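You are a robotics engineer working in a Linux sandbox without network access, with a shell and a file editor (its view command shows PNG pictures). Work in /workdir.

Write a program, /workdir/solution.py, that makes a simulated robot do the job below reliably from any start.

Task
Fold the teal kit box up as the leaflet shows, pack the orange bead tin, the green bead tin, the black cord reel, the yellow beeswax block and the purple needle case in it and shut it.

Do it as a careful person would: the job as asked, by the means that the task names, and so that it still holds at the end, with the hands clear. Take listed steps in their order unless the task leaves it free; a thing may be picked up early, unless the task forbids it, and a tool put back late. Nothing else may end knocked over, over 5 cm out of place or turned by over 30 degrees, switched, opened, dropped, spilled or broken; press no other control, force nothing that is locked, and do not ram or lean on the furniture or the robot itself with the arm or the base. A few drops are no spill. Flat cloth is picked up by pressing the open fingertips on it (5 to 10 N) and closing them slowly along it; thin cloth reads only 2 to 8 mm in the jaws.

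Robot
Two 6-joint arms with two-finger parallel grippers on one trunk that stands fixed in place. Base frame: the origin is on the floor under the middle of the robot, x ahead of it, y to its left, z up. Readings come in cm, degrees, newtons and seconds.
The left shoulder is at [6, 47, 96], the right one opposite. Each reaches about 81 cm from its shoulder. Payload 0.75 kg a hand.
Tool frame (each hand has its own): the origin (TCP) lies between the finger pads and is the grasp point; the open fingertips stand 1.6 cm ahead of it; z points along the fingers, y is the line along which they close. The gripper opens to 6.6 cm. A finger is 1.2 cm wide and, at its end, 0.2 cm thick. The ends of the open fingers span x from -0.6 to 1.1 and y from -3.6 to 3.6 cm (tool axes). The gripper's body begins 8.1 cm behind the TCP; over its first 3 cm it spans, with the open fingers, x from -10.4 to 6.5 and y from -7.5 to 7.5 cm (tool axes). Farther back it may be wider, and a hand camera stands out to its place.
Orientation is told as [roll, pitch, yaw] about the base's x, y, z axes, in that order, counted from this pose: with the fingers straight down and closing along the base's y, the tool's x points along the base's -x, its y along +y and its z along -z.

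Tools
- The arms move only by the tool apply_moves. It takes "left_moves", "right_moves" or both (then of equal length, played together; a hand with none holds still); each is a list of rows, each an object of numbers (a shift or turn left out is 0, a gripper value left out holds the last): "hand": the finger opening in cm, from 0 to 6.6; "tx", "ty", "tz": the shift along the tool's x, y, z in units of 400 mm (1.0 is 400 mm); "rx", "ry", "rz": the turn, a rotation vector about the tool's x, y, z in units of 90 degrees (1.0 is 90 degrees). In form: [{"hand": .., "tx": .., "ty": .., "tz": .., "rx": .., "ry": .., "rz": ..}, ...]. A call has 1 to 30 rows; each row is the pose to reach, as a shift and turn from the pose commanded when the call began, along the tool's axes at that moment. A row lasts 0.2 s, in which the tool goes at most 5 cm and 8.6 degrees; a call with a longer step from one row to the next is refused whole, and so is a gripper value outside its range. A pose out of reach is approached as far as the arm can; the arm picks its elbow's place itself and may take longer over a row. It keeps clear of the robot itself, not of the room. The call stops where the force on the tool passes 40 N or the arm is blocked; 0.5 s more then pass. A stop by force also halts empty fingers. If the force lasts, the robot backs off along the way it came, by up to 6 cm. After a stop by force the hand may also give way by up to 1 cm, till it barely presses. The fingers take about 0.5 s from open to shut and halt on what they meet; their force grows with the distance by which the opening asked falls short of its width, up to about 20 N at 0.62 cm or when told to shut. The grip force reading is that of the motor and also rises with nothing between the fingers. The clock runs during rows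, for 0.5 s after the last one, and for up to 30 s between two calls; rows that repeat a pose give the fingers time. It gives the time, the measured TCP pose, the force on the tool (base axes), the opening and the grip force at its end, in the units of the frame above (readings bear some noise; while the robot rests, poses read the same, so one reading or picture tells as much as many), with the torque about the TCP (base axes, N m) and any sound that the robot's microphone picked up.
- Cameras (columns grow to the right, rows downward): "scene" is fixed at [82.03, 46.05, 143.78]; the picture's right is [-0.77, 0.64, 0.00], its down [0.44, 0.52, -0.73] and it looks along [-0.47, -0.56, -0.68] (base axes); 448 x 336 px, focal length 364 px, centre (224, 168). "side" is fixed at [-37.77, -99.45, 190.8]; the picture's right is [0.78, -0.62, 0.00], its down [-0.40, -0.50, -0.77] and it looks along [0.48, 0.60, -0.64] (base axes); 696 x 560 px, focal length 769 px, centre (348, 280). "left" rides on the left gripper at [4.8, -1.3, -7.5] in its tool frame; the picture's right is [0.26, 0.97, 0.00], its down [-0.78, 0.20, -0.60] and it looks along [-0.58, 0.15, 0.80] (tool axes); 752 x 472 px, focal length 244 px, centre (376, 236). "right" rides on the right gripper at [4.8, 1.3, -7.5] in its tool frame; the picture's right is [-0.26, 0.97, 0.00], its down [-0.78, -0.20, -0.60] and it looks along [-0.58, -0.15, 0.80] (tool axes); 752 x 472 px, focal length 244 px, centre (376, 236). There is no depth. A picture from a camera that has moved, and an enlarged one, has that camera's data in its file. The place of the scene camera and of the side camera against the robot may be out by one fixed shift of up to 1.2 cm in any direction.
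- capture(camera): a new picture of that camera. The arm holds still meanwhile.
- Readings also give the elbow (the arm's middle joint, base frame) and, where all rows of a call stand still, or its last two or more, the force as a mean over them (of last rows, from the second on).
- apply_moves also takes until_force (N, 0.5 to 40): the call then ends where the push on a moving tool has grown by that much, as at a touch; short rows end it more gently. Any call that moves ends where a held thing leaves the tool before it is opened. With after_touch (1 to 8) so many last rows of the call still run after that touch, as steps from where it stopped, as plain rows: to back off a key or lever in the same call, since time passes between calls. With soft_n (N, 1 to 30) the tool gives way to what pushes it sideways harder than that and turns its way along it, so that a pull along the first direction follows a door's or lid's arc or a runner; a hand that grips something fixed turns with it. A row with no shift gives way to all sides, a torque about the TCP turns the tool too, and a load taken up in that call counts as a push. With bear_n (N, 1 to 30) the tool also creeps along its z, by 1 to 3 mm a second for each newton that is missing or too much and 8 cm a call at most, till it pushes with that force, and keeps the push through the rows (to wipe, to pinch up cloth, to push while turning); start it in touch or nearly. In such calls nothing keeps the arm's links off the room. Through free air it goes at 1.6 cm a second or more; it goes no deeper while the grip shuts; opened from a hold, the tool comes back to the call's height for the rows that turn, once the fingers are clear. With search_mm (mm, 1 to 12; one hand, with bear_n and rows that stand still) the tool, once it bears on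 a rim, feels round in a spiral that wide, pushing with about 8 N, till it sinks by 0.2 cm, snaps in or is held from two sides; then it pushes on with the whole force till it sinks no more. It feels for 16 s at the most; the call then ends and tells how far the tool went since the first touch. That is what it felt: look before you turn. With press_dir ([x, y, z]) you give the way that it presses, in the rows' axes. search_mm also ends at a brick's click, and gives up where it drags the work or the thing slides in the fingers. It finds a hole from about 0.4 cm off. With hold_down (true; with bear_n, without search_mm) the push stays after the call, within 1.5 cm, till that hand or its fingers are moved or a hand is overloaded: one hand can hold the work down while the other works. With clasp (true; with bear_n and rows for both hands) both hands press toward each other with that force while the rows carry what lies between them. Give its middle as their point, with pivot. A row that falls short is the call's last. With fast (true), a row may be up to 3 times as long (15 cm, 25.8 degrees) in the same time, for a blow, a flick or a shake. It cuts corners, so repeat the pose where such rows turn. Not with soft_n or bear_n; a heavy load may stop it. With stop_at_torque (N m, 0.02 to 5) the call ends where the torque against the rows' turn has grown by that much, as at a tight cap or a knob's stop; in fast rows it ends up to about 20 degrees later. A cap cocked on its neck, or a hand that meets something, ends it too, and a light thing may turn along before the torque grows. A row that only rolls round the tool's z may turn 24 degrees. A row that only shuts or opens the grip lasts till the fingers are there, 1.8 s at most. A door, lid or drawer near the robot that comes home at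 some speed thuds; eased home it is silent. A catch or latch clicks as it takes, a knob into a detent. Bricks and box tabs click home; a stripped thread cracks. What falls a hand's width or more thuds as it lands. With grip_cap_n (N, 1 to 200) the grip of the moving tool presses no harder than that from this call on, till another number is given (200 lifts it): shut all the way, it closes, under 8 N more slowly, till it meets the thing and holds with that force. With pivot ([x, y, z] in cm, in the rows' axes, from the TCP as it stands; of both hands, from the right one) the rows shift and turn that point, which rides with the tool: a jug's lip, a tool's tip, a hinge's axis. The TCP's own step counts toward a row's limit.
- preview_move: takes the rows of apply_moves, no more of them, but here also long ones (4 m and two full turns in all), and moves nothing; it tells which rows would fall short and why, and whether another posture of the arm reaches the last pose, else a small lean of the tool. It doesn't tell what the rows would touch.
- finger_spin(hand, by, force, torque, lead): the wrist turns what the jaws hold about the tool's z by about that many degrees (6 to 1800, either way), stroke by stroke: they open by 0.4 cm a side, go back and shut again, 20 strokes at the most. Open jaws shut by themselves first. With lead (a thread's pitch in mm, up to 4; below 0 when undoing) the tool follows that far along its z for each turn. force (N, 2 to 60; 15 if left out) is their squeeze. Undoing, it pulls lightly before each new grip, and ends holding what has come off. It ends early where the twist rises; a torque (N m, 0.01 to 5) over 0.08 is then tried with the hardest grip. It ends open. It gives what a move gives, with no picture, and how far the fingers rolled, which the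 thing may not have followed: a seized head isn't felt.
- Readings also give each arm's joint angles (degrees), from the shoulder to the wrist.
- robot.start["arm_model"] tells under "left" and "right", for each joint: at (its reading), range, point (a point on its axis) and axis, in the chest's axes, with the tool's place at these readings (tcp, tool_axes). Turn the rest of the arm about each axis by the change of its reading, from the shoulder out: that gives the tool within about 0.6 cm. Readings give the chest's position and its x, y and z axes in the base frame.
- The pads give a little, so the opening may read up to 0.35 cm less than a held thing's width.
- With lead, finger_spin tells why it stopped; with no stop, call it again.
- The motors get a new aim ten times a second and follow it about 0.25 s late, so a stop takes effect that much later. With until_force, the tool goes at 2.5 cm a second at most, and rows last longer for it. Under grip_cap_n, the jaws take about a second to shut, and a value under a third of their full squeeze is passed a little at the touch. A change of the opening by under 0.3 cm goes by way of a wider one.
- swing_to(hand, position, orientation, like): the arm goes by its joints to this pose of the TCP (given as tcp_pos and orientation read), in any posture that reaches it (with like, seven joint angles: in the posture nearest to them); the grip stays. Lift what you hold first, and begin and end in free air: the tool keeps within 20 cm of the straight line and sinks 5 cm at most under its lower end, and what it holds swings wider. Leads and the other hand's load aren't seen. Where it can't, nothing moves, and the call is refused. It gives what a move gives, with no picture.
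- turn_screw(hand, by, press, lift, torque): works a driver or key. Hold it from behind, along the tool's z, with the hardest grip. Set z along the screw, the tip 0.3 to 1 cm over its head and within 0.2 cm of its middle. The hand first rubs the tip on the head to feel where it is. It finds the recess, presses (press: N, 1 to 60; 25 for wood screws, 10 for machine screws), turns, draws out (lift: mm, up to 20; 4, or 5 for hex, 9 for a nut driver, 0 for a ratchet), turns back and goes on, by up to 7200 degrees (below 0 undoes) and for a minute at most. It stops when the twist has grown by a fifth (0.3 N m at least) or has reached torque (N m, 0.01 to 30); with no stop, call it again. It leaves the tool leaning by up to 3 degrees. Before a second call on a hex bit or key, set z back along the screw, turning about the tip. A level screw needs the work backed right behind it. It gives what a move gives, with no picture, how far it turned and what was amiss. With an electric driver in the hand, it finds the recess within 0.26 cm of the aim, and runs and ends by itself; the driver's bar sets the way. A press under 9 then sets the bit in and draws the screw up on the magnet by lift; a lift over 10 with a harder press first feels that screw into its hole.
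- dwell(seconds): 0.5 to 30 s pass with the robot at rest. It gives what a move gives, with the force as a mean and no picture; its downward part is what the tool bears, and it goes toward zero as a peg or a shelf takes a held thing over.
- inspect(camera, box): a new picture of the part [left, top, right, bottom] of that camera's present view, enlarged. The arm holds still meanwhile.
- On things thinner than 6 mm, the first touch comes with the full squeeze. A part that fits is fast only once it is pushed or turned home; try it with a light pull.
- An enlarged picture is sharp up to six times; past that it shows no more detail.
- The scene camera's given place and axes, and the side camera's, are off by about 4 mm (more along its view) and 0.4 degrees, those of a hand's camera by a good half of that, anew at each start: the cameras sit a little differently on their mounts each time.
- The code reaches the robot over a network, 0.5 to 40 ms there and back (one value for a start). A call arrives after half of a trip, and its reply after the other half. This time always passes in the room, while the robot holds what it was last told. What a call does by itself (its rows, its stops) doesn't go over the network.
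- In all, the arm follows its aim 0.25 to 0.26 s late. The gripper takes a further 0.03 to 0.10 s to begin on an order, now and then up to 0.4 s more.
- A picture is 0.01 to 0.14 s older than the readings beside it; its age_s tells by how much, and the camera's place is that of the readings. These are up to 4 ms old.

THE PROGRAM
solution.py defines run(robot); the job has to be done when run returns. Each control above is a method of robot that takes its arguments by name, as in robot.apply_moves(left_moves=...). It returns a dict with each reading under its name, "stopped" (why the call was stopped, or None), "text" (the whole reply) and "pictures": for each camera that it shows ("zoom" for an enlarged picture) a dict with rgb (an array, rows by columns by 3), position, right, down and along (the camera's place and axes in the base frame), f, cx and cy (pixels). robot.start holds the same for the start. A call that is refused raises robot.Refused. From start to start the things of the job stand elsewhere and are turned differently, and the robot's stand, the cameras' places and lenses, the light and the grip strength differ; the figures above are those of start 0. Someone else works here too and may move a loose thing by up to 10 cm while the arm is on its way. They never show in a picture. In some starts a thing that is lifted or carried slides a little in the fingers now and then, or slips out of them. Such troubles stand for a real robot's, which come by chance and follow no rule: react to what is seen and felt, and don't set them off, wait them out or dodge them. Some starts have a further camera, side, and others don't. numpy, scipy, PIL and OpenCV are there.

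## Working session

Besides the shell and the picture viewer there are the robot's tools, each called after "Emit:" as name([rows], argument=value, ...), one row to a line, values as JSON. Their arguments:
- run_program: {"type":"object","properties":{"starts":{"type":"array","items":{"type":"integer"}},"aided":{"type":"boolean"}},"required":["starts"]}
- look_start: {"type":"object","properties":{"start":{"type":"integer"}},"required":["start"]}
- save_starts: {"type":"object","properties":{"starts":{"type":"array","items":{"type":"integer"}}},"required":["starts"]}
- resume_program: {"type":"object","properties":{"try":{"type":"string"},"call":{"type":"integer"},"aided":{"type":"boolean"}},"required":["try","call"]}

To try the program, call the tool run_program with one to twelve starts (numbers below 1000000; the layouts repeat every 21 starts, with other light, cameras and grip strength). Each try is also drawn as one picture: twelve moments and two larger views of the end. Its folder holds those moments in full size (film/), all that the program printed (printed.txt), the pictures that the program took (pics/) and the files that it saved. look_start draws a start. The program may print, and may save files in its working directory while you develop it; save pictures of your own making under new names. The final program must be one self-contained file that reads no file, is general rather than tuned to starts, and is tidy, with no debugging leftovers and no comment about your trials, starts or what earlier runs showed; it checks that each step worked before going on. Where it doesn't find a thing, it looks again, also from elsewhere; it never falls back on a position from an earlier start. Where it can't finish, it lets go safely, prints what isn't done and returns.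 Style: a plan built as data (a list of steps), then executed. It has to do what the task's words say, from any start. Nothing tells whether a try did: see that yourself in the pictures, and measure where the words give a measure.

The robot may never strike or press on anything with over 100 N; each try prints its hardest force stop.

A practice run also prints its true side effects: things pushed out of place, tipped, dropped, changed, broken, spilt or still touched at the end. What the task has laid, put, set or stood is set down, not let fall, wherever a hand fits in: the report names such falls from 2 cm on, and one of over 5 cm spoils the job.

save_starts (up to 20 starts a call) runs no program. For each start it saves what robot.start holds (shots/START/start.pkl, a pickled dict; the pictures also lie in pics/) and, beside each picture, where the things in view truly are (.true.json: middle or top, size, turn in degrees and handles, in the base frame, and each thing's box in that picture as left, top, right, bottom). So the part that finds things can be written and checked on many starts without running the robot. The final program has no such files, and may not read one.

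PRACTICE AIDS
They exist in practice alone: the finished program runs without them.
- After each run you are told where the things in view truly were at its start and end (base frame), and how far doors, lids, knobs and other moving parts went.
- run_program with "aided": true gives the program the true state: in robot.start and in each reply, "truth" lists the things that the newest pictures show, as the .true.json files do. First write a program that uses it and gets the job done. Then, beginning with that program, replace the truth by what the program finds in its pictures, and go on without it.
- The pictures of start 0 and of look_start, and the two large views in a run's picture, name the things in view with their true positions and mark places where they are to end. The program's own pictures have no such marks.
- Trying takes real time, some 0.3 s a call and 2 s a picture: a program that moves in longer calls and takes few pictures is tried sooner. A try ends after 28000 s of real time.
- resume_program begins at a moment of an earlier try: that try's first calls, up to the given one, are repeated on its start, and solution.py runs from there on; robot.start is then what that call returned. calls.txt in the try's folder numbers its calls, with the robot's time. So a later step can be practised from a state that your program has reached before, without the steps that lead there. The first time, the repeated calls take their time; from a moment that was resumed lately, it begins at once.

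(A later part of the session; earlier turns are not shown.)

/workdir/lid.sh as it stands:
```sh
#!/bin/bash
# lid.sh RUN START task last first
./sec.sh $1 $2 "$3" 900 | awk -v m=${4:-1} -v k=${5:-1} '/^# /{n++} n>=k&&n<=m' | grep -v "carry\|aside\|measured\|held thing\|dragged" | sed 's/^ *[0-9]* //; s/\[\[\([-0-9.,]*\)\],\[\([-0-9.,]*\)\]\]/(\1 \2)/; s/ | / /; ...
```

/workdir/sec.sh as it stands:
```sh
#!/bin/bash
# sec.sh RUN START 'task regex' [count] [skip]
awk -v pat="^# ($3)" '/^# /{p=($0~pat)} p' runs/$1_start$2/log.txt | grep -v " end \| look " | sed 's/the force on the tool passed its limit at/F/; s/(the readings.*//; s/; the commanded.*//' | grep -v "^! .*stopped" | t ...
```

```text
truly, at the end (base frame, cm): teal kit box middle [34.2, 13.0, 74.1], turned 6.0 degrees; orange bead tin middle [29.5, 14.5, 75.3], turned 41.0 degrees; teal kit box inside top [34.2, 13.2, 74.3], turned 6.0 degrees; green bead tin middle [38.6, 15.5, 75.3], turned 52.0 degrees; black cord reel middle [33.2, 15.9, 75.4], turned 5.0 degrees; yellow beeswax block middle [30.8, 10.4, 75.2], turned -172.0 degrees; purple needle case middle [37.6, 11.0, 75.1], turned -175.0 degrees; teal kit box lid flap middle [33.5, 18.6, 90.6], turned to -1.8 degrees (shut 90.0, open 0.0); teal kit box left lid wing middle [25.5, 18.0, 83.1], turned to 93.7 degrees (shut 90.0, open 0.0); teal kit box lid middle [33.3, 20.5, 83.2], turned to 53.5 degrees (shut 90.0, open 0.0); teal kit box right lid wing middle [41.5, 19.9, 83.1], turned to 94.1 degrees (shut 90.0, open 0.0); teal kit box wall top middle [34.9, 7.0, 78.4], turned to 93.7 degrees (shut 90.0, open 0.0); teal kit box inner wall middle [34.8, 7.3, 76.3], turned to 85.3 degrees (shut 90.0, open 0.0); teal kit box front wall middle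 [34.9, 6.6, 76.3], turned to 89.3 degrees (shut 90.0, open 0.0); teal kit box left front ear middle [29.0, 6.3, 76.2], turned to 89.6 degrees (shut 90.0, open 0.0); teal kit box left side middle [25.7, 12.0, 76.3], turned to 91.8 degrees (shut 90.0, open 0.0)
truly, parts that move: teal kit box front wall turns from 90 (shut) to 0 (open) degrees: -0 at the start, -0.2 to 92.9 on the way, 89.3 at the end; teal kit box back wall turns from 90 (shut) to 0 (open) degrees: -0 at the start, -0.4 to 64.8 on the way, 51.5 at the end; teal kit box wall top turns from 90 (shut) to 0 (open) degrees: -0 at the start, -0 to 112.8 on the way, 93.7 at the end; teal kit box right side turns from 90 (shut) to 0 (open) degrees: 0 at the start, 0 to 144.3 on the way, 91.8 at the end; teal kit box left side turns from 90 (shut) to 0 (open) degrees: 0 at the start, 0 to 144.6 on the way, 91.8 at the end; teal kit box inner wall turns from 90 (shut) to 0 (open) degrees: 0 at the start, -3.7 to 109.9 on the way, 85.3 at the end; teal kit box right front ear turns from 90 (shut) to 0 (open) degrees: -0 at the start, -23.3 to 141.6 on the way, 89.6 at the end; teal kit box left front ear turns from 90 (shut) to 0 (open) degrees: -0 at the start, -24.5 to 141.4 on the way, 89.6 at the end
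LS23 LS67 LS82 RS21 RS26 RS68 RS76 RS78 RS84 RF80 RB78 LF79 LB75 WT7 WT26 WT60 FW37 IW96 LB103 RB103 LW28 LW43 LW68 LW99 RW19 RW17 RW17 RW61 RW97 FL20 FL15 FL66 BW38 yellow+ purple+ ! orange- orange+ green+ black- black+ LID55 ! LID56 ! LID56 ! LID57 ! LID58 ! LID56 TROUBLE the lid doesn't stay as it should | calls 1102 t 1758 real 1818 cpu 53

start 39: the program ran to its end; ended at 1226 s after 731 calls; force stops 0; side effects: none; picture: runs/095_start39/film.png
truly, at the start (base frame, cm): teal kit box middle [44.6, 14.9, 74.1], turned -7.0 degrees; orange bead tin middle [31.3, -3.2, 75.0], turned 176.0 degrees; teal kit box inside top [44.6, 15.1, 74.3], turned -7.0 degrees; green bead tin middle [39.4, -6.5, 75.0], turned 30.0 degrees; black cord reel middle [47.2, -6.3, 75.1], turned 4.0 degrees; yellow beeswax block middle [61.9, 6.4, 74.9], turned 150.0 degrees; purple needle case middle [54.3, -7.3, 74.8], turned -5.0 degrees; teal kit box inner wall middle [42.9, 1.5, 74.1], turned to 0.0 degrees (shut 90.0, open 0.0); teal kit box left side middle [33.9, 16.3, 74.1], turned to 0.0 degrees (shut 90.0, open 0.0); teal kit box left front ear middle [32.8, 7.6, 74.1], turned to -0.0 degrees (shut 90.0, open 0.0); teal kit box left back ear middle [35.0, 24.7, 74.1], turned to 0.0 degrees (shut 90.0, open 0.0); teal kit box wall top middle [43.2, 3.9, 74.1], turned to 0.0 degrees (shut 90.0, open 0.0); teal kit box front wall middle [43.5, 6.4, 74.1], turned to -0.0 degrees (shut 90.0, open 0.0); teal kit box back wall middle [45.7, 23.4, 74.1], turned to -0.0 degrees (shut 90.0, open 0.0); teal kit box left lid wing middle [37.0, 32.9, 74.1], turned to 0.0 degrees (shut 90.0, open 0.0); teal kit box right front ear middle [54.2, 4.9, 74.1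], turned to -0.0 degrees (shut 90.0, open 0.0)
truly, at the end (base frame, cm): teal kit box middle [37.9, 9.7, 74.1], turned -20.0 degrees; orange bead tin middle [34.1, 13.3, 75.3], turned 151.0 degrees; teal kit box inside top [37.9, 9.8, 74.3], turned -20.0 degrees; green bead tin middle [42.9, 11.0, 75.3], turned -11.0 degrees; black cord reel middle [38.5, 12.2, 75.4], turned 25.0 degrees; yellow beeswax block middle [32.9, 9.7, 75.2], turned 159.0 degrees; purple needle case middle [39.4, 7.0, 75.1], turned -20.0 degrees; teal kit box wall top middle [35.8, 3.9, 78.5], turned to 83.4 degrees (shut 90.0, open 0.0); teal kit box lid middle [38.1, 10.3, 78.1], turned to 95.6 degrees (shut 90.0, open 0.0); teal kit box inner wall middle [35.9, 4.3, 76.4], turned to 95.6 degrees (shut 90.0, open 0.0); teal kit box front wall middle [35.7, 3.6, 76.3], turned to 89.3 degrees (shut 90.0, open 0.0); teal kit box lid flap middle [36.1, 4.7, 76.1], turned to 83.9 degrees (shut 90.0, open 0.0); teal kit box left front ear middle [30.2, 5.9, 76.3], turned to 89.5 degrees (shut 90.0, open 0.0); teal kit box right front ear middle [41.4, 1.9, 76.3], turned to 89.5 degrees (shut 90.0, open 0.0); teal kit box left lid wing middle [30.5, 12.8, 76.5], turned to 97.4 degrees (shut 90.0, open 0.0); teal kit box left side middle [29.7, 12.6, 76.3], turned to 89.8 degrees (shut 90.0, open 0.0)
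truly, parts that move: teal kit box inner wall turns from 90 (shut) to 0 (open) degrees: 0 at the start, -4.2 to 108.5 on the way, 95.6 at the end; teal kit box left side turns from 90 (shut) to 0 (open) degrees: 0 at the start, 0 to 148.6 on the way, 89.8 at the end; teal kit box left front ear turns from 90 (shut) to 0 (open) degrees: -0 at the start, -37.4 to 146.8 on the way, 89.5 at the end; teal kit box left back ear turns from 90 (shut) to 0 (open) degrees: 0 at the start, -37.4 to 172 on the way, 90.5 at the end; teal kit box wall top turns from 90 (shut) to 0 (open) degrees: 0 at the start, 0 to 124.8 on the way, 83.4 at the end; teal kit box front wall turns from 90 (shut) to 0 (open) degrees: -0 at the start, -0.2 to 91.2 on the way, 89.3 at the end; teal kit box back wall turns from 90 (shut) to 0 (open) degrees: -0 at the start, -0.2 to 87.4 on the way, 87.4 at the end; teal kit box left lid wing turns from 90 (shut) to 0 (open) degrees: 0 at the start, 0 to 172 on the way, 97.4 at the end
LS31 LS69 LS82 RS31 LS88 RS68 RS84 LF82 RF76 LB79 RB75 WT10 WT28 WT62 FW27 IW96 LB103 RB103 LW56 LW90 RW42 RW68 RW97 FL40 FL66 BW41 yellow+ purple- purple+ orange+ green+ black+ LID91 | calls 731 t 1226 real 1346 cpu 39

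start 40: the program ran to its end; ended at 1099 s after 679 calls; force stops 2, the hardest at 46 N; side effects: none; picture: runs/095_start40/film.png
truly, at the start (base frame, cm): teal kit box middle [53.3, 17.4, 74.1], turned 3.0 degrees; orange bead tin middle [40.4, -2.3, 75.0], turned -172.0 degrees; teal kit box inside top [53.3, 17.6, 74.3], turned 3.0 degrees; green bead tin middle [50.9, -15.4, 75.0], turned 52.0 degrees; black cord reel middle [31.3, -6.4, 75.1], turned 82.0 degrees; yellow beeswax block middle [32.2, -16.3, 74.9], turned 10.0 degrees; purple needle case middle [54.1, -6.1, 74.8], turned -168.0 degrees; teal kit box left side middle [42.5, 16.8, 74.1], turned to 0.0 degrees (shut 90.0, open 0.0); teal kit box left back ear middle [42.0, 25.3, 74.1], turned to 0.0 degrees (shut 90.0, open 0.0); teal kit box left front ear middle [43.0, 8.0, 74.1], turned to -0.0 degrees (shut 90.0, open 0.0); teal kit box left lid wing middle [42.5, 33.7, 74.1], turned to 0.0 degrees (shut 90.0, open 0.0); teal kit box back wall middle [52.8, 26.0, 74.1], turned to 0.0 degrees (shut 90.0, open 0.0); teal kit box front wall middle [53.8, 8.9, 74.1], turned to -0.0 degrees (shut 90.0, open 0.0); teal kit box wall top middle [54.0, 6.4, 74.1], turned to 0.0 degrees (shut 90.0, open 0.0); teal kit box inner wall middle [54.1, 3.9, 74.1], turned to 0.0 degrees (shut 90.0, open 0.0); teal kit box lid middle [52.3, 34.0, 74.1], turned to 0.0 degrees (shut 90.0, open 0.0)
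truly, at the end (base frame, cm): teal kit box middle [37.6, 17.5, 74.2], turned 145.0 degrees; orange bead tin middle [40.4, -2.3, 75.0], turned -172.0 degrees; teal kit box inside top [37.5, 17.4, 74.3], turned 145.0 degrees; green bead tin middle [50.9, -15.4, 75.0], turned 52.0 degrees; black cord reel middle [35.4, 61.5, 75.1], turned 84.0 degrees; yellow beeswax block middle [32.2, -16.3, 74.9], turned 10.0 degrees; purple needle case middle [54.1, -6.1, 74.8], turned -168.0 degrees; teal kit box inner wall middle [41.7, 23.4, 78.9], turned to 74.1 degrees (shut 90.0, open 0.0); teal kit box wall top middle [42.8, 25.0, 77.9], turned to 33.5 degrees (shut 90.0, open 0.0); teal kit box right front ear middle [36.2, 26.2, 76.5], turned to 83.7 degrees (shut 90.0, open 0.0); teal kit box left front ear middle [46.3, 19.3, 76.5], turned to 82.9 degrees (shut 90.0, open 0.0); teal kit box front wall middle [42.0, 23.9, 75.8], turned to 51.3 degrees (shut 90.0, open 0.0); teal kit box right side middle [30.4, 22.5, 76.3], turned to 85.7 degrees (shut 90.0, open 0.0); teal kit box left side middle [44.9, 12.5, 76.3], turned to 84.7 degrees (shut 90.0, open 0.0); teal kit box right back ear middle [27.9, 15.3, 76.4], turned to 58.9 degrees (shut 90.0, open 0.0); teal kit box left back ear middle [39.0, 7.8, 76.5], turned to 62.9 degrees (shut 90.0, open 0.0)
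truly, parts that move: teal kit box left side turns from 90 (shut) to 0 (open) degrees: 0 at the start, 0 to 146.6 on the way, 84.7 at the end; teal kit box left back ear turns from 90 (shut) to 0 (open) degrees: 0 at the start, -27.9 to 144.6 on the way, 62.9 at the end; teal kit box left front ear turns from 90 (shut) to 0 (open) degrees: -0 at the start, -27.9 to 144.8 on the way, 82.9 at the end; teal kit box left lid wing turns from 90 (shut) to 0 (open) degrees: 0 at the start, 0 to 0.1 on the way, 0.1 at the end; teal kit box back wall turns from 90 (shut) to 0 (open) degrees: 0 at the start, -1.5 to 6.7 on the way, 0.1 at the end; teal kit box front wall turns from 90 (shut) to 0 (open) degrees: -0 at the start, -0.2 to 92.5 on the way, 51.3 at the end; teal kit box wall top turns from 90 (shut) to 0 (open) degrees: 0 at the start, -0.1 to 60.7 on the way, 33.5 at the end; teal kit box inner wall turns from 90 (shut) to 0 (open) degrees: 0 at the start, -0.4 to 126.2 on the way, 74.1 at the end
LS27 LS68 LS84 RS28 RS69 RS86 LF81 RF78 LB80 RB75 ! WT10 ! WT7 WT26 WT71 FW22 ! IW37 ! IW70 IW62 ! IW63 IW41 IW44 IW48 TROUBLE the inner wall doesn't stay as it should | calls 679 t 1099 real 1212 cpu 33

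start 15: the program ran to its end; ended at 1441 s after 852 calls; force stops 1, the hardest at 48 N; side effects: none; picture: runs/095_start15/film.png
truly, at the start (base frame, cm): teal kit box middle [40.9, 18.7, 74.1], turned -87.0 degrees; orange bead tin middle [48.4, -0.9, 75.0], turned 73.0 degrees; teal kit box inside top [41.1, 18.7, 74.3], turned -87.0 degrees; green bead tin middle [27.9, -3.4, 75.0], turned 67.0 degrees; black cord reel middle [56.8, 4.0, 75.1], turned -36.0 degrees; yellow beeswax block middle [26.7, 5.0, 74.9], turned -111.0 degrees; purple needle case middle [45.9, -9.5, 74.8], turned 73.0 degrees; teal kit box front wall middle [32.4, 18.2, 74.1], turned to -0.0 degrees (shut 90.0, open 0.0); teal kit box wall top middle [29.9, 18.0, 74.1], turned to -0.0 degrees (shut 90.0, open 0.0); teal kit box left front ear middle [31.5, 28.9, 74.1], turned to -0.0 degrees (shut 90.0, open 0.0); teal kit box left side middle [40.3, 29.5, 74.1], turned to 0.0 degrees (shut 90.0, open 0.0); teal kit box inner wall middle [27.4, 17.9, 74.1], turned to 0.0 degrees (shut 90.0, open 0.0); teal kit box back wall middle [49.5, 19.2, 74.1], turned to -0.0 degrees (shut 90.0, open 0.0); teal kit box left back ear middle [48.8, 30.0, 74.1], turned to 0.0 degrees (shut 90.0, open 0.0); teal kit box right front ear middle [32.8, 7.4, 74.1], turned to -0.0 degrees (shut 90.0, open 0.0); teal kit box right side middle [41.6, 7.9, 74.1], turned to 0.0 degrees (shut 90.0, open 0.0)
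truly, at the end (base frame, cm): teal kit box middle [33.8, 11.1, 74.2], turned -11.0 degrees; orange bead tin middle [30.1, 14.8, 75.3], turned 35.0 degrees; teal kit box inside top [33.8, 11.3, 74.3], turned -11.0 degrees; green bead tin middle [38.7, 13.0, 75.3], turned -137.0 degrees; black cord reel middle [34.0, 13.7, 75.4], turned -17.0 degrees; yellow beeswax block middle [29.5, 9.9, 75.2], turned -11.0 degrees; purple needle case middle [36.4, 8.3, 75.2], turned 168.0 degrees; teal kit box left back ear middle [28.8, 18.2, 76.3], turned to 92.6 degrees (shut 90.0, open 0.0); teal kit box lid middle [33.9, 11.8, 78.1], turned to 95.6 degrees (shut 90.0, open 0.0); teal kit box left lid wing middle [26.1, 13.1, 76.5], turned to 99.2 degrees (shut 90.0, open 0.0); teal kit box back wall middle [35.0, 17.5, 76.3], turned to 87.6 degrees (shut 90.0, open 0.0); teal kit box left side middle [25.3, 12.8, 76.3], turned to 89.9 degrees (shut 90.0, open 0.0); teal kit box wall top middle [32.6, 5.1, 78.4], turned to 95.1 degrees (shut 90.0, open 0.0); teal kit box right back ear middle [41.0, 15.8, 76.3], turned to 92.8 degrees (shut 90.0, open 0.0); teal kit box left front ear middle [26.8, 6.3, 76.3], turned to 89.5 degrees (shut 90.0, open 0.0); teal kit box lid flap middle [32.8, 6.0, 76.1], turned to 84.0 degrees (shut 90.0, open 0.0)
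truly, parts that move: teal kit box front wall turns from 90 (shut) to 0 (open) degrees: -0 at the start, -0.2 to 92.3 on the way, 89.3 at the end; teal kit box wall top turns from 90 (shut) to 0 (open) degrees: -0 at the start, -0 to 121.2 on the way, 95.1 at the end; teal kit box left front ear turns from 90 (shut) to 0 (open) degrees: -0 at the start, -28.5 to 142.6 on the way, 89.5 at the end; teal kit box left side turns from 90 (shut) to 0 (open) degrees: 0 at the start, 0 to 146.7 on the way, 89.9 at the end; teal kit box inner wall turns from 90 (shut) to 0 (open) degrees: 0 at the start, -4.5 to 108.3 on the way, 83.9 at the end; teal kit box back wall turns from 90 (shut) to 0 (open) degrees: -0 at the start, -0.3 to 87.6 on the way, 87.6 at the end; teal kit box left back ear turns from 90 (shut) to 0 (open) degrees: 0 at the start, -28.4 to 172 on the way, 92.6 at the end; teal kit box right front ear turns from 90 (shut) to 0 (open) degrees: -0 at the start, -22.8 to 140.8 on the way, 89.5 at the end
LS27 LS68 LS80 LS86 RS28 RS67 RS67 RS78 RS85 LF79 RF79 LB81 RB80 WT8 WT15 WT16 WT32 WT61 FW26 IW96 LB104 RB105 LW37 LW68 LW99 ! RW0 RW38 RW68 RW77 RW103 FL38 FL67 BW39 yellow+ purple- purple+ orange+ green+ black+ LID119 | calls 852 t 1441 real 1478 cpu 51

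start 17: the program ran to its end; ended at 1521 s after 860 calls; force stops 2, the hardest at 40 N; side effects: none; picture: runs/095_start17/film.png
truly, at the start (base frame, cm): teal kit box middle [36.7, 18.8, 74.1], turned -72.0 degrees; orange bead tin middle [35.0, 0.7, 75.0], turned -65.0 degrees; teal kit box inside top [36.9, 18.8, 74.3], turned -72.0 degrees; green bead tin middle [55.7, 1.8, 75.0], turned 150.0 degrees; black cord reel middle [38.3, -9.7, 75.1], turned 60.0 degrees; yellow beeswax block middle [28.9, -7.4, 74.9], turned 60.0 degrees; purple needle case middle [48.2, -5.2, 74.8], turned 25.0 degrees; teal kit box front wall middle [28.5, 16.2, 74.1], turned to -0.0 degrees (shut 90.0, open 0.0); teal kit box wall top middle [26.2, 15.4, 74.1], turned to -0.0 degrees (shut 90.0, open 0.0); teal kit box inner wall middle [23.8, 14.7, 74.1], turned to 0.0 degrees (shut 90.0, open 0.0); teal kit box right front ear middle [31.6, 5.8, 74.1], turned to -0.0 degrees (shut 90.0, open 0.0); teal kit box right side middle [40.0, 8.5, 74.1], turned to 0.0 degrees (shut 90.0, open 0.0); teal kit box left front ear middle [25.0, 26.4, 74.1], turned to -0.0 degrees (shut 90.0, open 0.0); teal kit box left side middle [33.4, 29.1, 74.1], turned to 0.0 degrees (shut 90.0, open 0.0); teal kit box back wall middle [44.9, 21.4, 74.1], turned to -0.0 degrees (shut 90.0, open 0.0); teal kit box right back ear middle [48.1, 11.1, 74.1], turned to 0.0 degrees (shut 90.0, open 0.0)
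truly, at the end (base frame, cm): teal kit box middle [33.8, 16.5, 74.1], turned -1.0 degrees; orange bead tin middle [29.1, 18.6, 75.3], turned -139.0 degrees; teal kit box inside top [33.8, 16.6, 74.3], turned -1.0 degrees; green bead tin middle [38.0, 18.5, 75.3], turned -175.0 degrees; black cord reel middle [33.8, 18.8, 75.4], turned 106.0 degrees; yellow beeswax block middle [29.7, 14.6, 75.2], turned 178.0 degrees; purple needle case middle [36.5, 14.4, 75.1], turned -1.0 degrees; teal kit box right back ear middle [40.1, 22.3, 76.3], turned to 94.2 degrees (shut 90.0, open 0.0); teal kit box right lid wing middle [41.7, 16.8, 76.5], turned to 99.1 degrees (shut 90.0, open 0.0); teal kit box back wall middle [33.9, 23.0, 76.3], turned to 87.9 degrees (shut 90.0, open 0.0); teal kit box right side middle [42.4, 16.3, 76.3], turned to 90.0 degrees (shut 90.0, open 0.0); teal kit box lid middle [33.8, 17.1, 78.1], turned to 95.3 degrees (shut 90.0, open 0.0); teal kit box left back ear middle [27.7, 22.5, 76.3], turned to 94.2 degrees (shut 90.0, open 0.0); teal kit box right front ear middle [39.6, 10.3, 76.3], turned to 89.5 degrees (shut 90.0, open 0.0); teal kit box wall top middle [33.7, 10.4, 78.4], turned to 94.0 degrees (shut 90.0, open 0.0); teal kit box lid flap middle [33.7, 11.2, 76.1], turned to 84.3 degrees (shut 90.0, open 0.0)
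truly, parts that move: teal kit box front wall turns from 90 (shut) to 0 (open) degrees: -0 at the start, -0.2 to 93.6 on the way, 89.3 at the end; teal kit box wall top turns from 90 (shut) to 0 (open) degrees: -0 at the start, -0 to 119.8 on the way, 94 at the end; teal kit box inner wall turns from 90 (shut) to 0 (open) degrees: 0 at the start, -3.9 to 108 on the way, 85 at the end; teal kit box right front ear turns from 90 (shut) to 0 (open) degrees: -0 at the start, -16.1 to 139.1 on the way, 89.5 at the end; teal kit box right side turns from 90 (shut) to 0 (open) degrees: 0 at the start, 0 to 141.1 on the way, 90 at the end; teal kit box left front ear turns from 90 (shut) to 0 (open) degrees: -0 at the start, -18.7 to 143.3 on the way, 89.5 at the end; teal kit box left side turns from 90 (shut) to 0 (open) degrees: 0 at the start, 0 to 142.5 on the way, 90 at the end; teal kit box back wall turns from 90 (shut) to 0 (open) degrees: -0 at the start, -0.2 to 87.9 on the way, 87.9 at the end
! LS22 LS68 ! LS75 LS82 RS16 RS35 RS68 LS83 RS79 RS65 RS67 RS83 LF80 RF76 LB81 RB79 WT6 WT24 WT58 FW28 IW96 LB103 RB104 LW28 LW68 LW100 RW31 RW69 RW99 FL19 FL66 BW41 yellow+ purple- purple+ orange+ green+ black+ LID90 | calls 860 t 1521 real 1603 cpu 45

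start 11: the program ran to its end; ended at 1516 s after 879 calls; force stops 2, the hardest at 46 N; side effects: none; picture: runs/095_start11/film.png
truly, at the start (base frame, cm): teal kit box middle [45.6, 22.6, 74.1], turned 6.0 degrees; orange bead tin middle [30.6, -7.9, 75.0], turned -104.0 degrees; teal kit box inside top [45.6, 22.7, 74.3], turned 6.0 degrees; green bead tin middle [29.2, 6.2, 75.0], turned -148.0 degrees; black cord reel middle [38.2, -1.7, 75.1], turned 82.0 degrees; yellow beeswax block middle [44.9, 1.8, 74.9], turned -121.0 degrees; purple needle case middle [52.4, -5.2, 74.8], turned -125.0 degrees; teal kit box left front ear middle [35.8, 12.7, 74.1], turned to -0.0 degrees (shut 90.0, open 0.0); teal kit box inner wall middle [47.1, 9.1, 74.1], turned to 0.0 degrees (shut 90.0, open 0.0); teal kit box back wall middle [44.7, 31.1, 74.1], turned to -0.0 degrees (shut 90.0, open 0.0); teal kit box left back ear middle [34.0, 29.9, 74.1], turned to 0.0 degrees (shut 90.0, open 0.0); teal kit box left lid wing middle [34.1, 38.3, 74.1], turned to 0.0 degrees (shut 90.0, open 0.0); teal kit box lid middle [43.9, 39.1, 74.1], turned to 0.0 degrees (shut 90.0, open 0.0); teal kit box wall top middle [46.8, 11.6, 74.1], turned to 0.0 degrees (shut 90.0, open 0.0); teal kit box left side middle [34.9, 21.4, 74.1], turned to 0.0 degrees (shut 90.0, open 0.0); teal kit box front wall middle [46.6, 14.0, 74.1], turned to -0.0 degrees (shut 90.0, open 0.0)
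truly, at the end (base frame, cm): teal kit box middle [37.7, 16.0, 74.1], turned -11.0 degrees; orange bead tin middle [33.7, 19.2, 75.3], turned -132.0 degrees; teal kit box inside top [37.8, 16.1, 74.3], turned -11.0 degrees; green bead tin middle [42.6, 17.3, 75.3], turned -115.0 degrees; black cord reel middle [38.0, 18.5, 75.4], turned -160.0 degrees; yellow beeswax block middle [33.4, 14.8, 75.2], turned -11.0 degrees; purple needle case middle [40.2, 13.1, 75.1], turned -10.0 degrees; teal kit box back wall middle [39.0, 22.4, 76.3], turned to 87.4 degrees (shut 90.0, open 0.0); teal kit box lid middle [37.9, 16.7, 78.1], turned to 95.7 degrees (shut 90.0, open 0.0); teal kit box left back ear middle [32.8, 23.1, 76.3], turned to 90.6 degrees (shut 90.0, open 0.0); teal kit box right back ear middle [45.0, 20.7, 76.3], turned to 90.8 degrees (shut 90.0, open 0.0); teal kit box left lid wing middle [30.0, 18.0, 76.5], turned to 99.0 degrees (shut 90.0, open 0.0); teal kit box right lid wing middle [45.7, 14.9, 76.5], turned to 96.9 degrees (shut 90.0, open 0.0); teal kit box left side middle [29.2, 17.7, 76.3], turned to 89.8 degrees (shut 90.0, open 0.0); teal kit box right side middle [46.2, 14.3, 76.3], turned to 89.8 degrees (shut 90.0, open 0.0); teal kit box wall top middle [36.5, 10.0, 78.4], turned to 94.8 degrees (shut 90.0, open 0.0)
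truly, parts that move: teal kit box left front ear turns from 90 (shut) to 0 (open) degrees: -0 at the start, -11.3 to 139.3 on the way, 89.5 at the end; teal kit box inner wall turns from 90 (shut) to 0 (open) degrees: 0 at the start, -2.8 to 108.8 on the way, 84.2 at the end; teal kit box back wall turns from 90 (shut) to 0 (open) degrees: -0 at the start, -0.3 to 87.4 on the way, 87.4 at the end; teal kit box left back ear turns from 90 (shut) to 0 (open) degrees: 0 at the start, -11.3 to 172 on the way, 90.6 at the end; teal kit box left lid wing turns from 90 (shut) to 0 (open) degrees: 0 at the start, 0 to 172 on the way, 99 at the end; teal kit box lid turns from 90 (shut) to 0 (open) degrees: 0 at the start, -0.5 to 95.7 on the way, 95.7 at the end; teal kit box wall top turns from 90 (shut) to 0 (open) degrees: 0 at the start, -0.1 to 119.5 on the way, 94.8 at the end; teal kit box left side turns from 90 (shut) to 0 (open) degrees: 0 at the start, 0 to 139.2 on the way, 89.8 at the end
LS16 LS35 LS68 LS80 LS81 RS22 RS68 RS78 RS76 RS84 LF78 ! RF78 LB72 RB78 WT3 WT19 WT32 WT64 FW42 IW56 IW96 RB104 LW28 LW68 LW99 ! RW6 RW31 RW68 RW97 FL31 FL68 LB104 BW40 yellow+ purple+ orange+ green+ black+ LID91 | calls 879 t 1516 real 1538 cpu 44
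```

```bash
cd /workdir; for s in 29 35; do echo "=========== $s"; ./lid.sh 095 $s 'lid' 3 | grep -v "^hold\|^route" | cut -c1-130; done
```

```text
=========== 29
# lid call 753 t=1246
over (-4.9,17.9 -0.2,13.3) w6.5 g0 F2/18 BW40 LID6 FL54 @33.5,16.1,0
bend (-2.9,17.1 -0.3,14.0) w3.9 g1 F-5/17 BW40 LID6 FL71 @33.5,15.8,0
bend (-3.2,16.8 -0.3,14.1) w3.9 g0 F-3/17 BW40 LID7 FL78 @33.5,15.8,0
bend (-3.2,16.2 -0.3,14.1) w3.5 g1 F-2/16 BW40 LID7 FL90 @33.5,15.8,0
bend (-3.3,15.7 -0.5,14.0) w3.2 g1 F1/17 BW40 LID8 FL99 @33.5,15.8,0
bend (-3.0,15.3 -0.6,13.9) w2.8 g1 F6/17 BW40 LID8 FL112 @33.5,15.8,0
bend (-2.5,14.9 -0.1,13.5) w2.7 g1 F4/18 BW40 LID7 FL121 @33.5,15.8,0
lead 126 (-7.2,11.6 -5.0,11.7) w2.2 g4 F1/18 BW40 LID32 FL140 @33.5,15.8,0
lead 144 (-9.4,9.0 -6.8,9.9) w2.7 g3 F2/18 BW40 LID49 FL131 @33.5,15.8,0
lead 158 (-10.7,6.7 -8.4,8.2) w2.7 g2 F2/-3 BW40 LID63 FL140 @33.7,14.4,1
lead 168 (-10.4,5.1 -9.0,6.4) w1.9 g16 F4/-4 BW40 LID74 FL158 @33.7,14.3,1
! lid: the lid doesn't follow the fingers
= est BW48 LID42 FL88 LS90 LF90 LB103 LW99 RS90 RF90 RB103 RW94 @34.4,11.0,11
= tru BW50 LID41 FL89 LS90 LF90 LB103 LW99 RS90 RF90 RB103 RW95 @33.8,11.1,11
# lid call 820 t=1345
over (-3.9,16.9 1.2,12.9) w6.5 g0 F-6/19 BW50 LID42 FL89 @33.7,15.9,-1
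bend (-1.9,15.2 1.3,12.9) w4.0 g0 F-5/18 BW50 LID44 FL89 @33.7,16.0,-1
bend (-1.9,14.8 1.1,12.9) w3.6 g0 F-1/19 BW50 LID45 FL95 @33.7,16.0,-1
bend (-1.9,14.4 1.2,12.7) w3.6 g0 F0/18 BW50 LID46 FL102 @33.7,16.0,-1
bend (-1.7,13.5 1.1,12.2) w3.1 g1 F2/18 BW50 LID52 FL115 @33.7,16.0,-1
bend (-1.4,13.3 1.1,12.1) w2.8 g1 F3/19 BW50 LID54 FL122 @33.7,16.0,-1
bend (-0.9,13.0 1.0,12.0) w2.2 g2 F6/18 BW50 LID50 FL140 @33.7,16.0,-1
lead 126 (-6.3,11.5 -4.1,11.6) w2.2 g2 F1/18 BW50 LID51 FL135 @33.7,16.0,-1
lead 144 (-9.3,9.2 -7.2,9.9) w2.1 g3 F-0/18 BW50 LID59 FL129 @33.7,16.0,-1
lead 158 (-10.4,6.8 -8.6,8.0) w2.1 g3 F2/-3 BW50 LID70 FL131 @33.7,15.8,0
lead 168 (-10.6,4.9 -9.0,6.5) w2.2 g2 F3/-3 BW50 LID76 FL132 @33.7,15.9,0
home (-11.9,4.9 -9.1,5.7) w2.8 g0 F-3/-4 BW50 LID82 FL96 @33.7,16.0,-1
home (-12.7,5.0 -9.0,5.1) w3.7 g0 F-3/-3 BW50 LID86 FL93 @33.7,16.1,-1
home (-12.6,5.2 -9.1,4.4) w3.6 g0 F-2/-3 BW50 LID91 FL89 @33.7,16.1,-1
pressed (-12.3,4.7 -8.7,3.9) w3.6 g0 F6/-2 BW50 LID95 FL89 @33.7,16.1,-1
= est BW51 LID57 FL89 LS90 LF90 LB103 LW97 RS90 RF90 RB103 RW93 @34.1,16.2,-1
= tru BW52 LID56 FL89 LS90 LF90 LB91 LW98 RS90 RF90 RB92 RW95 @33.6,16.2,-1
# lid call 880 t=1439
over (-7.7,14.3 -1.5,12.0) w6.5 g0 F-2/19 BW52 LID59 FL89 @33.6,16.2,-1
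bend (-5.5,13.0 -1.6,11.8) w4.0 g0 F-4/18 BW52 LID63 FL89 @33.6,16.2,-1
bend (-5.3,12.7 -1.7,11.9) w3.6 g0 F0/18 BW52 LID64 FL92 @33.6,16.2,-1
bend (-5.2,12.2 -1.6,11.6) w3.6 g0 F1/18 BW52 LID66 FL100 @33.6,16.2,-1
bend (-4.8,11.6 -1.6,11.2) w3.2 g1 F1/17 BW52 LID70 FL114 @33.6,16.2,-1
bend (-4.3,11.3 -1.7,11.0) w2.6 g2 F2/17 BW52 LID69 FL130 @33.6,16.2,-1
bend (-3.5,10.9 -1.3,10.7) w2.2 g4 F-1/18 BW52 LID68 FL146 @33.6,16.2,-1
lead 126 (-5.7,11.1 -3.2,11.2) w2.4 g2 F1/17 BW52 LID59 FL137 @33.6,16.1,-1
lead 144 (-8.5,8.9 -6.2,9.8) w2.4 g3 F3/18 BW52 LID64 FL131 @33.6,16.1,-1
lead 158 (-10.1,6.5 -8.1,7.9) w2.4 g2 F1/-3 BW52 LID72 FL132 @33.8,15.8,-1
lead 168 (-10.5,4.8 -8.8,6.5) w2.4 g2 F2/-3 BW52 LID80 FL130 @33.8,15.7,0
home (-11.9,4.8 -9.1,5.7) w2.9 g0 F-4/-3 BW52 LID86 FL93 @33.8,15.9,-1
home (-12.6,5.1 -9.0,5.2) w3.6 g1 F-2/-3 BW52 LID88 FL91 @33.8,15.9,-1
home (-12.7,5.1 -9.1,4.4) w3.6 g0 F-3/-3 BW52 LID92 FL89 @33.8,15.9,-1
pressed (-12.4,4.7 -8.9,4.0) w3.6 g0 F5/-2 BW52 LID96 FL89 @33.8,15.9,-1
= est BW52 LID58 FL90 LS90 LF90 LB103 LW97 RS90 RF90 RB102 RW93 @34.2,15.8,-1
= tru BW52 LID58 FL89 LS92 LF90 LB97 LW98 RS92 RF90 RB92 RW95 @33.7,15.9,-1
=========== 35
# lid call 832 t=1381
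over (-5.0,17.9 -0.3,13.4) w6.6 g0 F2/18 BW38 LID6 FL55 @33.7,15.3,-2
bend (-2.8,17.0 -0.2,14.0) w4.0 g0 F-4/18 BW38 LID6 FL72 @33.7,15.3,-2
bend (-3.3,16.7 -0.3,14.1) w4.0 g0 F-4/17 BW38 LID7 FL77 @33.7,15.3,-2
bend (-3.3,16.0 -0.2,14.0) w3.6 g0 F-3/19 BW38 LID8 FL90 @33.7,15.3,-2
bend (-3.1,15.7 -0.3,14.0) w3.2 g1 F2/18 BW38 LID8 FL97 @33.7,15.3,-2
bend (-2.7,15.0 -0.5,13.7) w2.5 g3 F2/18 BW38 LID9 FL117 @33.7,15.3,-2
bend (-2.7,15.2 -0.3,13.7) w2.7 g2 F2/21 BW38 LID7 FL113 @33.7,15.3,-2
lead 126 (-8.0,12.0 -5.5,12.0) w2.4 g2 F3/21 BW38 LID34 FL120 @33.7,15.3,-2
lead 144 (-9.8,9.1 -7.3,10.0) w2.7 g1 F3/20 BW38 LID52 FL119 @33.7,15.3,-2
lead 158 (-10.3,6.8 -8.5,8.0) w2.1 g2 F3/-4 BW38 LID68 FL100 @33.9,16.5,-2
lead 168 (-10.8,5.5 -8.8,7.4) w2.8 g8 F19/-2 BW38 LID72 FL88 @33.9,16.7,-3
home (-12.3,4.2 -9.3,5.1) w3.1 g5 F10/-3 BW38 LID85 FL35 @33.9,16.3,-3
home (-12.8,4.6 -9.2,4.6) w3.6 g1 F6/-2 BW38 LID88 FL4 @33.9,16.3,-3
home (-12.8,5.3 -9.3,4.5) w3.6 g1 F17/-2 BW38 LID89 FL-14 @33.9,16.3,-3
pressed (-12.8,5.2 -9.3,4.4) w3.6 g0 F31/-3 BW38 LID90 FL-20 @33.9,16.3,-3
= est BW50 LID55 FL6 LS90 LF90 LB92 LW96 RS90 RF90 RB91 RW97 @34.0,16.2,-2
= tru BW52 LID54 FL4 LS90 LF90 LB102 LW99 RS90 RF90 RB92 RW98 @33.9,16.2,-2
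# lid call 896 t=1476
over (-7.0,15.0 -1.0,12.3) w6.6 g0 F-2/21 BW52 LID56 FL4 @33.9,16.2,-2
bend (-4.6,14.6 -1.0,12.0) w4.4 g0 F-4/21 BW52 LID67 FL-11 @33.9,16.2,-2
bend (-4.6,14.2 -1.1,12.3) w4.0 g1 F-2/22 BW52 LID65 FL-5 @33.9,16.2,-2
bend (-4.7,13.5 -0.9,12.1) w4.0 g0 F-0/21 BW52 LID62 FL-0 @33.9,16.2,-2
bend (-4.4,12.6 -0.9,11.8) w3.6 g0 F1/21 BW52 LID64 FL-1 @33.9,16.2,-2
bend (-4.0,11.9 -0.8,11.3) w3.2 g1 F2/20 BW52 LID66 FL-6 @33.9,16.2,-2
bend (-3.1,11.5 -0.7,11.0) w2.5 g1 F-1/22 BW52 LID61 FL-25 @33.9,16.3,-2
lead 126 (-5.6,11.4 -3.2,11.5) w2.4 g0 F0/21 BW52 LID62 FL-13 @33.9,16.3,-2
! lid: the lid doesn't follow the fingers
= est BW51 LID56 FL-5 LS90 LF90 LB91 LW98 RS90 RF90 RB92 RW95 @34.1,16.3,-1
= tru BW52 LID54 FL-6 LS90 LF90 LB92 LW99 RS90 RF90 RB92 RW98 @33.9,16.2,-2
# lid call 935 t=1528
over (-7.3,14.7 -1.2,12.2) w6.6 g0 F-4/20 BW52 LID57 FL-6 @33.9,16.3,-2
bend (-5.0,14.4 -1.3,11.9) w4.4 g1 F-2/20 BW52 LID65 FL-12 @33.9,16.3,-2
bend (-5.1,14.0 -1.5,12.2) w4.0 g0 F-1/20 BW52 LID63 FL-7 @33.9,16.3,-2
bend (-5.2,13.1 -1.3,11.9) w4.0 g1 F0/21 BW52 LID62 FL-7 @33.9,16.3,-2
bend (-4.9,12.3 -1.4,11.5) w3.5 g1 F0/20 BW52 LID61 FL-7 @33.9,16.3,-2
bend (-4.4,11.5 -1.3,11.1) w3.1 g0 F0/20 BW52 LID63 FL-10 @33.9,16.3,-2
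bend (-3.5,11.2 -1.1,10.8) w2.4 g1 F-1/20 BW52 LID64 FL-27 @33.9,16.3,-2
lead 126 (-5.6,11.1 -3.1,11.2) w2.4 g1 F1/20 BW52 LID63 FL-14 @33.9,16.3,-2
! lid: the lid doesn't follow the fingers
= est BW51 LID56 FL-6 LS90 LF90 LB91 LW98 RS90 RF90 RB93 RW95 @34.2,16.3,-1
= tru BW52 LID54 FL-6 LS90 LF90 LB92 LW99 RS90 RF90 RB92 RW98 @33.9,16.2,-2
```

```bash
cd /workdir && for s in 24 29 31 33 34 35 39 15 17 11; do echo -n "$s: "; ./lid.sh 095 $s 'back wall' 9 | grep -a "^lift\|^raised" | sed 's/.*\(LID[-0-9]*\).*@[^ ]*\( t[0-9]*\)\?/\1\2/' | tr '\n' ' '; echo; done; ./sec.sh 095 31 'back wall' 900 | grep -a '^!\|^#\|STOP' | cut -c1-200; for s in 31 33 34 35; do echo == $s; grep -a '^!' runs/095_start$s/log.txt | cut -c1-150 | uniq -c; done
```

```text
24: LID7 t1 LID11 t2 LID12 t4 LID11 t3 LID10 t4 LID9 t4 
29: LID7 t1 LID11 t3 LID12 t4 LID12 t3 LID10 t4 LID10 t4 
31: LID7 t1 LID11 t4 LID12 t4 LID12 t3 LID9 t4 LID9 t4 
33: LID5 t3 LID12 t5 LID12 t5 LID12 t4 LID9 t3 LID9 t3 
34: LID6 t3 LID11 t4 LID13 t3 LID12 t3 LID11 t4 LID11 t4 
35: LID5 t4 LID11 t6 LID14 t5 LID13 t5 LID9 t3 LID9 t4 
39: LID7 t1 LID11 t4 LID13 t3 LID12 t3 LID10 t4 LID10 t4 
15: LID3 t5 LID10 t7 LID15 t6 LID13 t4 LID9 t4 LID9 t4 
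17: LID7 t1 LID11 t4 LID12 t4 LID12 t3 LID10 t5 LID10 t5 
11: LID6 t2 LID11 t4 LID13 t5 LID12 t4 LID9 t4 LID9 t4 
# back wall call 570 t=1076
! back wall: the black cord reel isn't in the hand
# back wall call 609 t=1130
! back wall: the black cord reel is in the box's way
# back wall call 618 t=1140
== 31
      1 ! flap: stopped in row 2 (left hand): the force on the tool passed its limit at 47 N (the readings are from after the stop); the commanded pose is now
      1 ! back wall: the black cord reel isn't in the hand
      1 ! back wall: the black cord reel is in the box's way
      3 ! purple needle case: no hand can take the purple needle case
      3 ! black cord reel: no hand can take the black cord reel
      1 ! purple needle case: no hand can take the purple needle case
      5 ! black cord reel: no hand can take the black cord reel
== 33
      1 ! right front ear: stopped in row 29 (left hand): the force on the tool passed its limit at 41 N (the readings are from after the stop); the commanded
      1 ! right wing: stopped in row 2 (left hand): the force on the tool passed its limit at 48 N (the readings are from after the stop); the commanded pose 
      8 ! orange bead tin: no hand can take the orange bead tin
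== 34
      1 ! wall top: stopped in row 3 (left hand): the force on the tool passed its limit at 46 N (the readings are from after the stop); the commanded pose is
      2 ! front wall: the box doesn't get to a place for the front wall
      1 ! inner wall: the inner wall doesn't come over
      1 ! left wing: stopped in row 2 (left hand): the force on the tool passed its limit at 49 N (the readings are from after the stop); the commanded pose i
      1 ! left wing: stopped in row 2 (left hand): the force on the tool passed its limit at 48 N (the readings are from after the stop); the commanded pose i
      1 ! green bead tin: the green bead tin isn't in the hand
== 35
      1 ! orange bead tin: the orange bead tin isn't in the hand
      5 ! lid: the lid doesn't follow the fingers
```

```bash
cd /workdir && awk '/^# lid call 753/{p=1} /^# lid call 820/{p=0} p' runs/095_start29/log.txt | cut -c1-220 | sed -n 8,30p; sed -n '788,806p' runs/095_start29/calls.txt | cut -c1-260
```

```text
  781 bend [[-3.28,16.82],[-0.34,14.16]] w3.97 g0 F-3/17 | BW40 LID7 FL78 @33.5,15.8,0 t0
  782 bend [[-3.26,16.22],[-0.33,14.14]] w3.59 g1 F-2/16 | BW40 LID7 FL90 @33.5,15.8,0 t0
  784 bend [[-3.31,15.72],[-0.56,14.06]] w3.21 g1 F1/17 | BW40 LID8 FL99 @33.5,15.8,0 t0
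  786 bend [[-3.07,15.3],[-0.61,13.9]] w2.83 g1 F6/17 | BW40 LID8 FL112 @33.5,15.8,0 t0
  788 bend [[-2.51,14.97],[-0.18,13.55]] w2.73 g1 F4/18 | BW40 LID7 FL121 @33.5,15.8,0 t0
  791 lead 126 [[-7.27,11.64],[-5.06,11.73]] w2.21 g4 F1/18 | BW40 LID32 FL140 @33.5,15.8,0 t0
  792 lead 144 [[-9.46,9.01],[-6.89,9.94]] w2.73 g3 F2/18 | BW40 LID49 FL131 @33.5,15.8,0 t0
  STOP stopped in row 2 (left hand): the held thing left the tool; the commanded pose is now the measured one
  797 lead 158 [[-10.73,6.78],[-8.45,8.28]] w2.73 g2 F2/-3 | BW40 LID63 FL140 @33.7,14.4,1 t0
  800 lead 168 [[-10.47,5.15],[-9.09,6.48]] w1.92 g16 F4/-4 | BW40 LID74 FL158 @33.7,14.3,1 t0
! lid: the lid doesn't follow the fingers
  809 look 0 0.31 [3.16,2.49,40.0] w6.59 g0 F3/2 | BW50 LID41 FL89 @33.8,11.1,11 t0
  811 look 1 0.41 [1.34,1.78,1.99] w6.59 g0 F3/3 | BW50 LID41 FL89 @33.8,11.1,11 t0
  813 look 2 0.28 [0.39,1.52,19.3] w6.59 g0 F-3/2 | BW50 LID41 FL89 @33.8,11.1,11 t0
  815 look 3 0.29 [0.39,1.19,35.27] w6.59 g0 F4/1 | BW50 LID41 FL89 @33.8,11.1,11 t0
  818 look 0 0.47 [36.13,22.26,37.41] w6.59 g0 F2/1 | BW50 LID41 FL89 @33.8,11.1,11 t0
  820 look 1 0.74 [0.71,0.72,1.75] w6.59 g0 F-2/1 | BW50 LID41 FL89 @33.8,11.1,11 t0
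= est FW90 WT83 IW96 BW48 LID42 FL88 LS90 LF90 LB103 LW99 RS90 RF90 RB103 RW94 @34.4,11.0,11
= tru FW89 WT95 IW84 BW50 LID41 FL89 LS90 LF90 LB103 LW99 RS90 RF90 RB103 RW95 @33.8,11.1,11 t0
  820 end w6.59 g0 F-2/1 | BW50 LID41 FL89 @33.8,11.1,11 t0
788 1296.1 s apply_moves
789 1298.8 s apply_moves
790 1300.3 s apply_moves
791 1300.3 s capture
792 1302.6 s apply_moves
793 1303.5 s apply_moves
794 1305.0 s apply_moves
795 1307.2 s apply_moves
796 1309.8 s apply_moves
797 1311.3 s apply_moves
798 1314.1 s apply_moves
799 1315.5 s apply_moves
800 1315.5 s capture
801 1317.6 s apply_moves
802 1319.3 s apply_moves
803 1321.2 s apply_moves
804 1322.6 s apply_moves
805 1323.5 s apply_moves
806 1324.8 s apply_moves
```

```bash
cd /workdir && awk '/^# lid call 832/{p=1} /^# lid call 896/{p=0} p' runs/095_start35/log.txt | cut -c1-220 | sed -n 3,26p; ls runs/095_start29/r*.png runs/095_start35/r*.png | head -12
```

```text
  841 look 0 0.94 [] w6.61 g0 F2/0 | BW38 LID-0 FL55 @33.7,15.6,-1 t0
  849 hold [-0.09,0.21,-0.09] 20.00 w3.50 g0 F20/-2 | BW38 LID-0 FL55 @33.7,15.6,-1 t0
  855 over [[-5.08,17.97],[-0.31,13.4]] w6.61 g0 F2/18 | BW38 LID6 FL55 @33.7,15.3,-2 t0
  860 bend [[-2.86,17.03],[-0.21,14.0]] w4.03 g0 F-4/18 | BW38 LID6 FL72 @33.7,15.3,-2 t0
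  862 bend [[-3.38,16.76],[-0.33,14.12]] w4.03 g0 F-4/17 | BW38 LID7 FL77 @33.7,15.3,-2 t0
  863 bend [[-3.3,16.09],[-0.29,14.04]] w3.64 g0 F-3/19 | BW38 LID8 FL90 @33.7,15.3,-2 t0
  865 bend [[-3.13,15.75],[-0.38,14.08]] w3.22 g1 F2/18 | BW38 LID8 FL97 @33.7,15.3,-2 t0
  867 bend [[-2.76,15.01],[-0.5,13.74]] w2.59 g3 F2/18 | BW38 LID9 FL117 @33.7,15.3,-2 t0
  STOP stopped in row 4 (left hand): the held thing left the tool; the commanded pose is now the measured one
  872 bend [[-2.74,15.2],[-0.39,13.76]] w2.76 g2 F2/21 | BW38 LID7 FL113 @33.7,15.3,-2 t0
  875 lead 126 [[-8.0,12.0],[-5.52,12.06]] w2.48 g2 F3/21 | BW38 LID34 FL120 @33.7,15.3,-2 t0
  876 lead 144 [[-9.87,9.15],[-7.3,10.07]] w2.73 g1 F3/20 | BW38 LID52 FL119 @33.7,15.3,-2 t0
  878 lead 158 [[-10.36,6.84],[-8.55,8.04]] w2.17 g2 F3/-4 | BW38 LID68 FL100 @33.9,16.5,-2 t0
  881 lead 168 [[-10.82,5.54],[-8.8,7.48]] w2.80 g8 F19/-2 | BW38 LID72 FL88 @33.9,16.7,-3 t0
  883 home [[-12.32,4.27],[-9.33,5.12]] w3.11 g5 F10/-3 | BW38 LID85 FL35 @33.9,16.3,-3 t0
  885 home [[-12.89,4.6],[-9.25,4.67]] w3.64 g1 F6/-2 | BW38 LID88 FL4 @33.9,16.3,-3 t0
  886 home [[-12.88,5.31],[-9.32,4.53]] w3.64 g1 F17/-2 | BW38 LID89 FL-14 @33.9,16.3,-3 t0
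  889 pressed [[-12.89,5.27],[-9.34,4.47]] w3.64 g0 F31/-3 | BW38 LID90 FL-20 @33.9,16.3,-3 t0
  894 look 0 0.96 [2.12,2.54,0.75] w6.61 g0 F-2/1 | BW38 LID54 FL4 @33.9,16.2,-2 t0
  896 look 1 0.93 [0.65,0.7,0.92] w6.61 g0 F0/1 | BW52 LID54 FL4 @33.9,16.2,-2 t0
= est FW90 WT83 IW96 BW50 LID55 FL6 LS90 LF90 LB92 LW96 RS90 RF90 RB91 RW97 @34.0,16.2,-2
= tru FW89 WT95 IW84 BW52 LID54 FL4 LS90 LF90 LB102 LW99 RS90 RF90 RB92 RW98 @33.9,16.2,-2 t0
  896 end w6.61 g0 F0/1 | BW52 LID54 FL4 @33.9,16.2,-2 t0
runs/095_start29/r1008.png
runs/095_start29/r1039.png
runs/095_start29/r1053.png
runs/095_start29/r1063.png
runs/095_start29/r1072.png
runs/095_start29/r774.png
runs/095_start29/r791.png
runs/095_start29/r800.png
runs/095_start29/r846.png
runs/095_start29/r860.png
runs/095_start29/r866.png
runs/095_start29/r873.png
```

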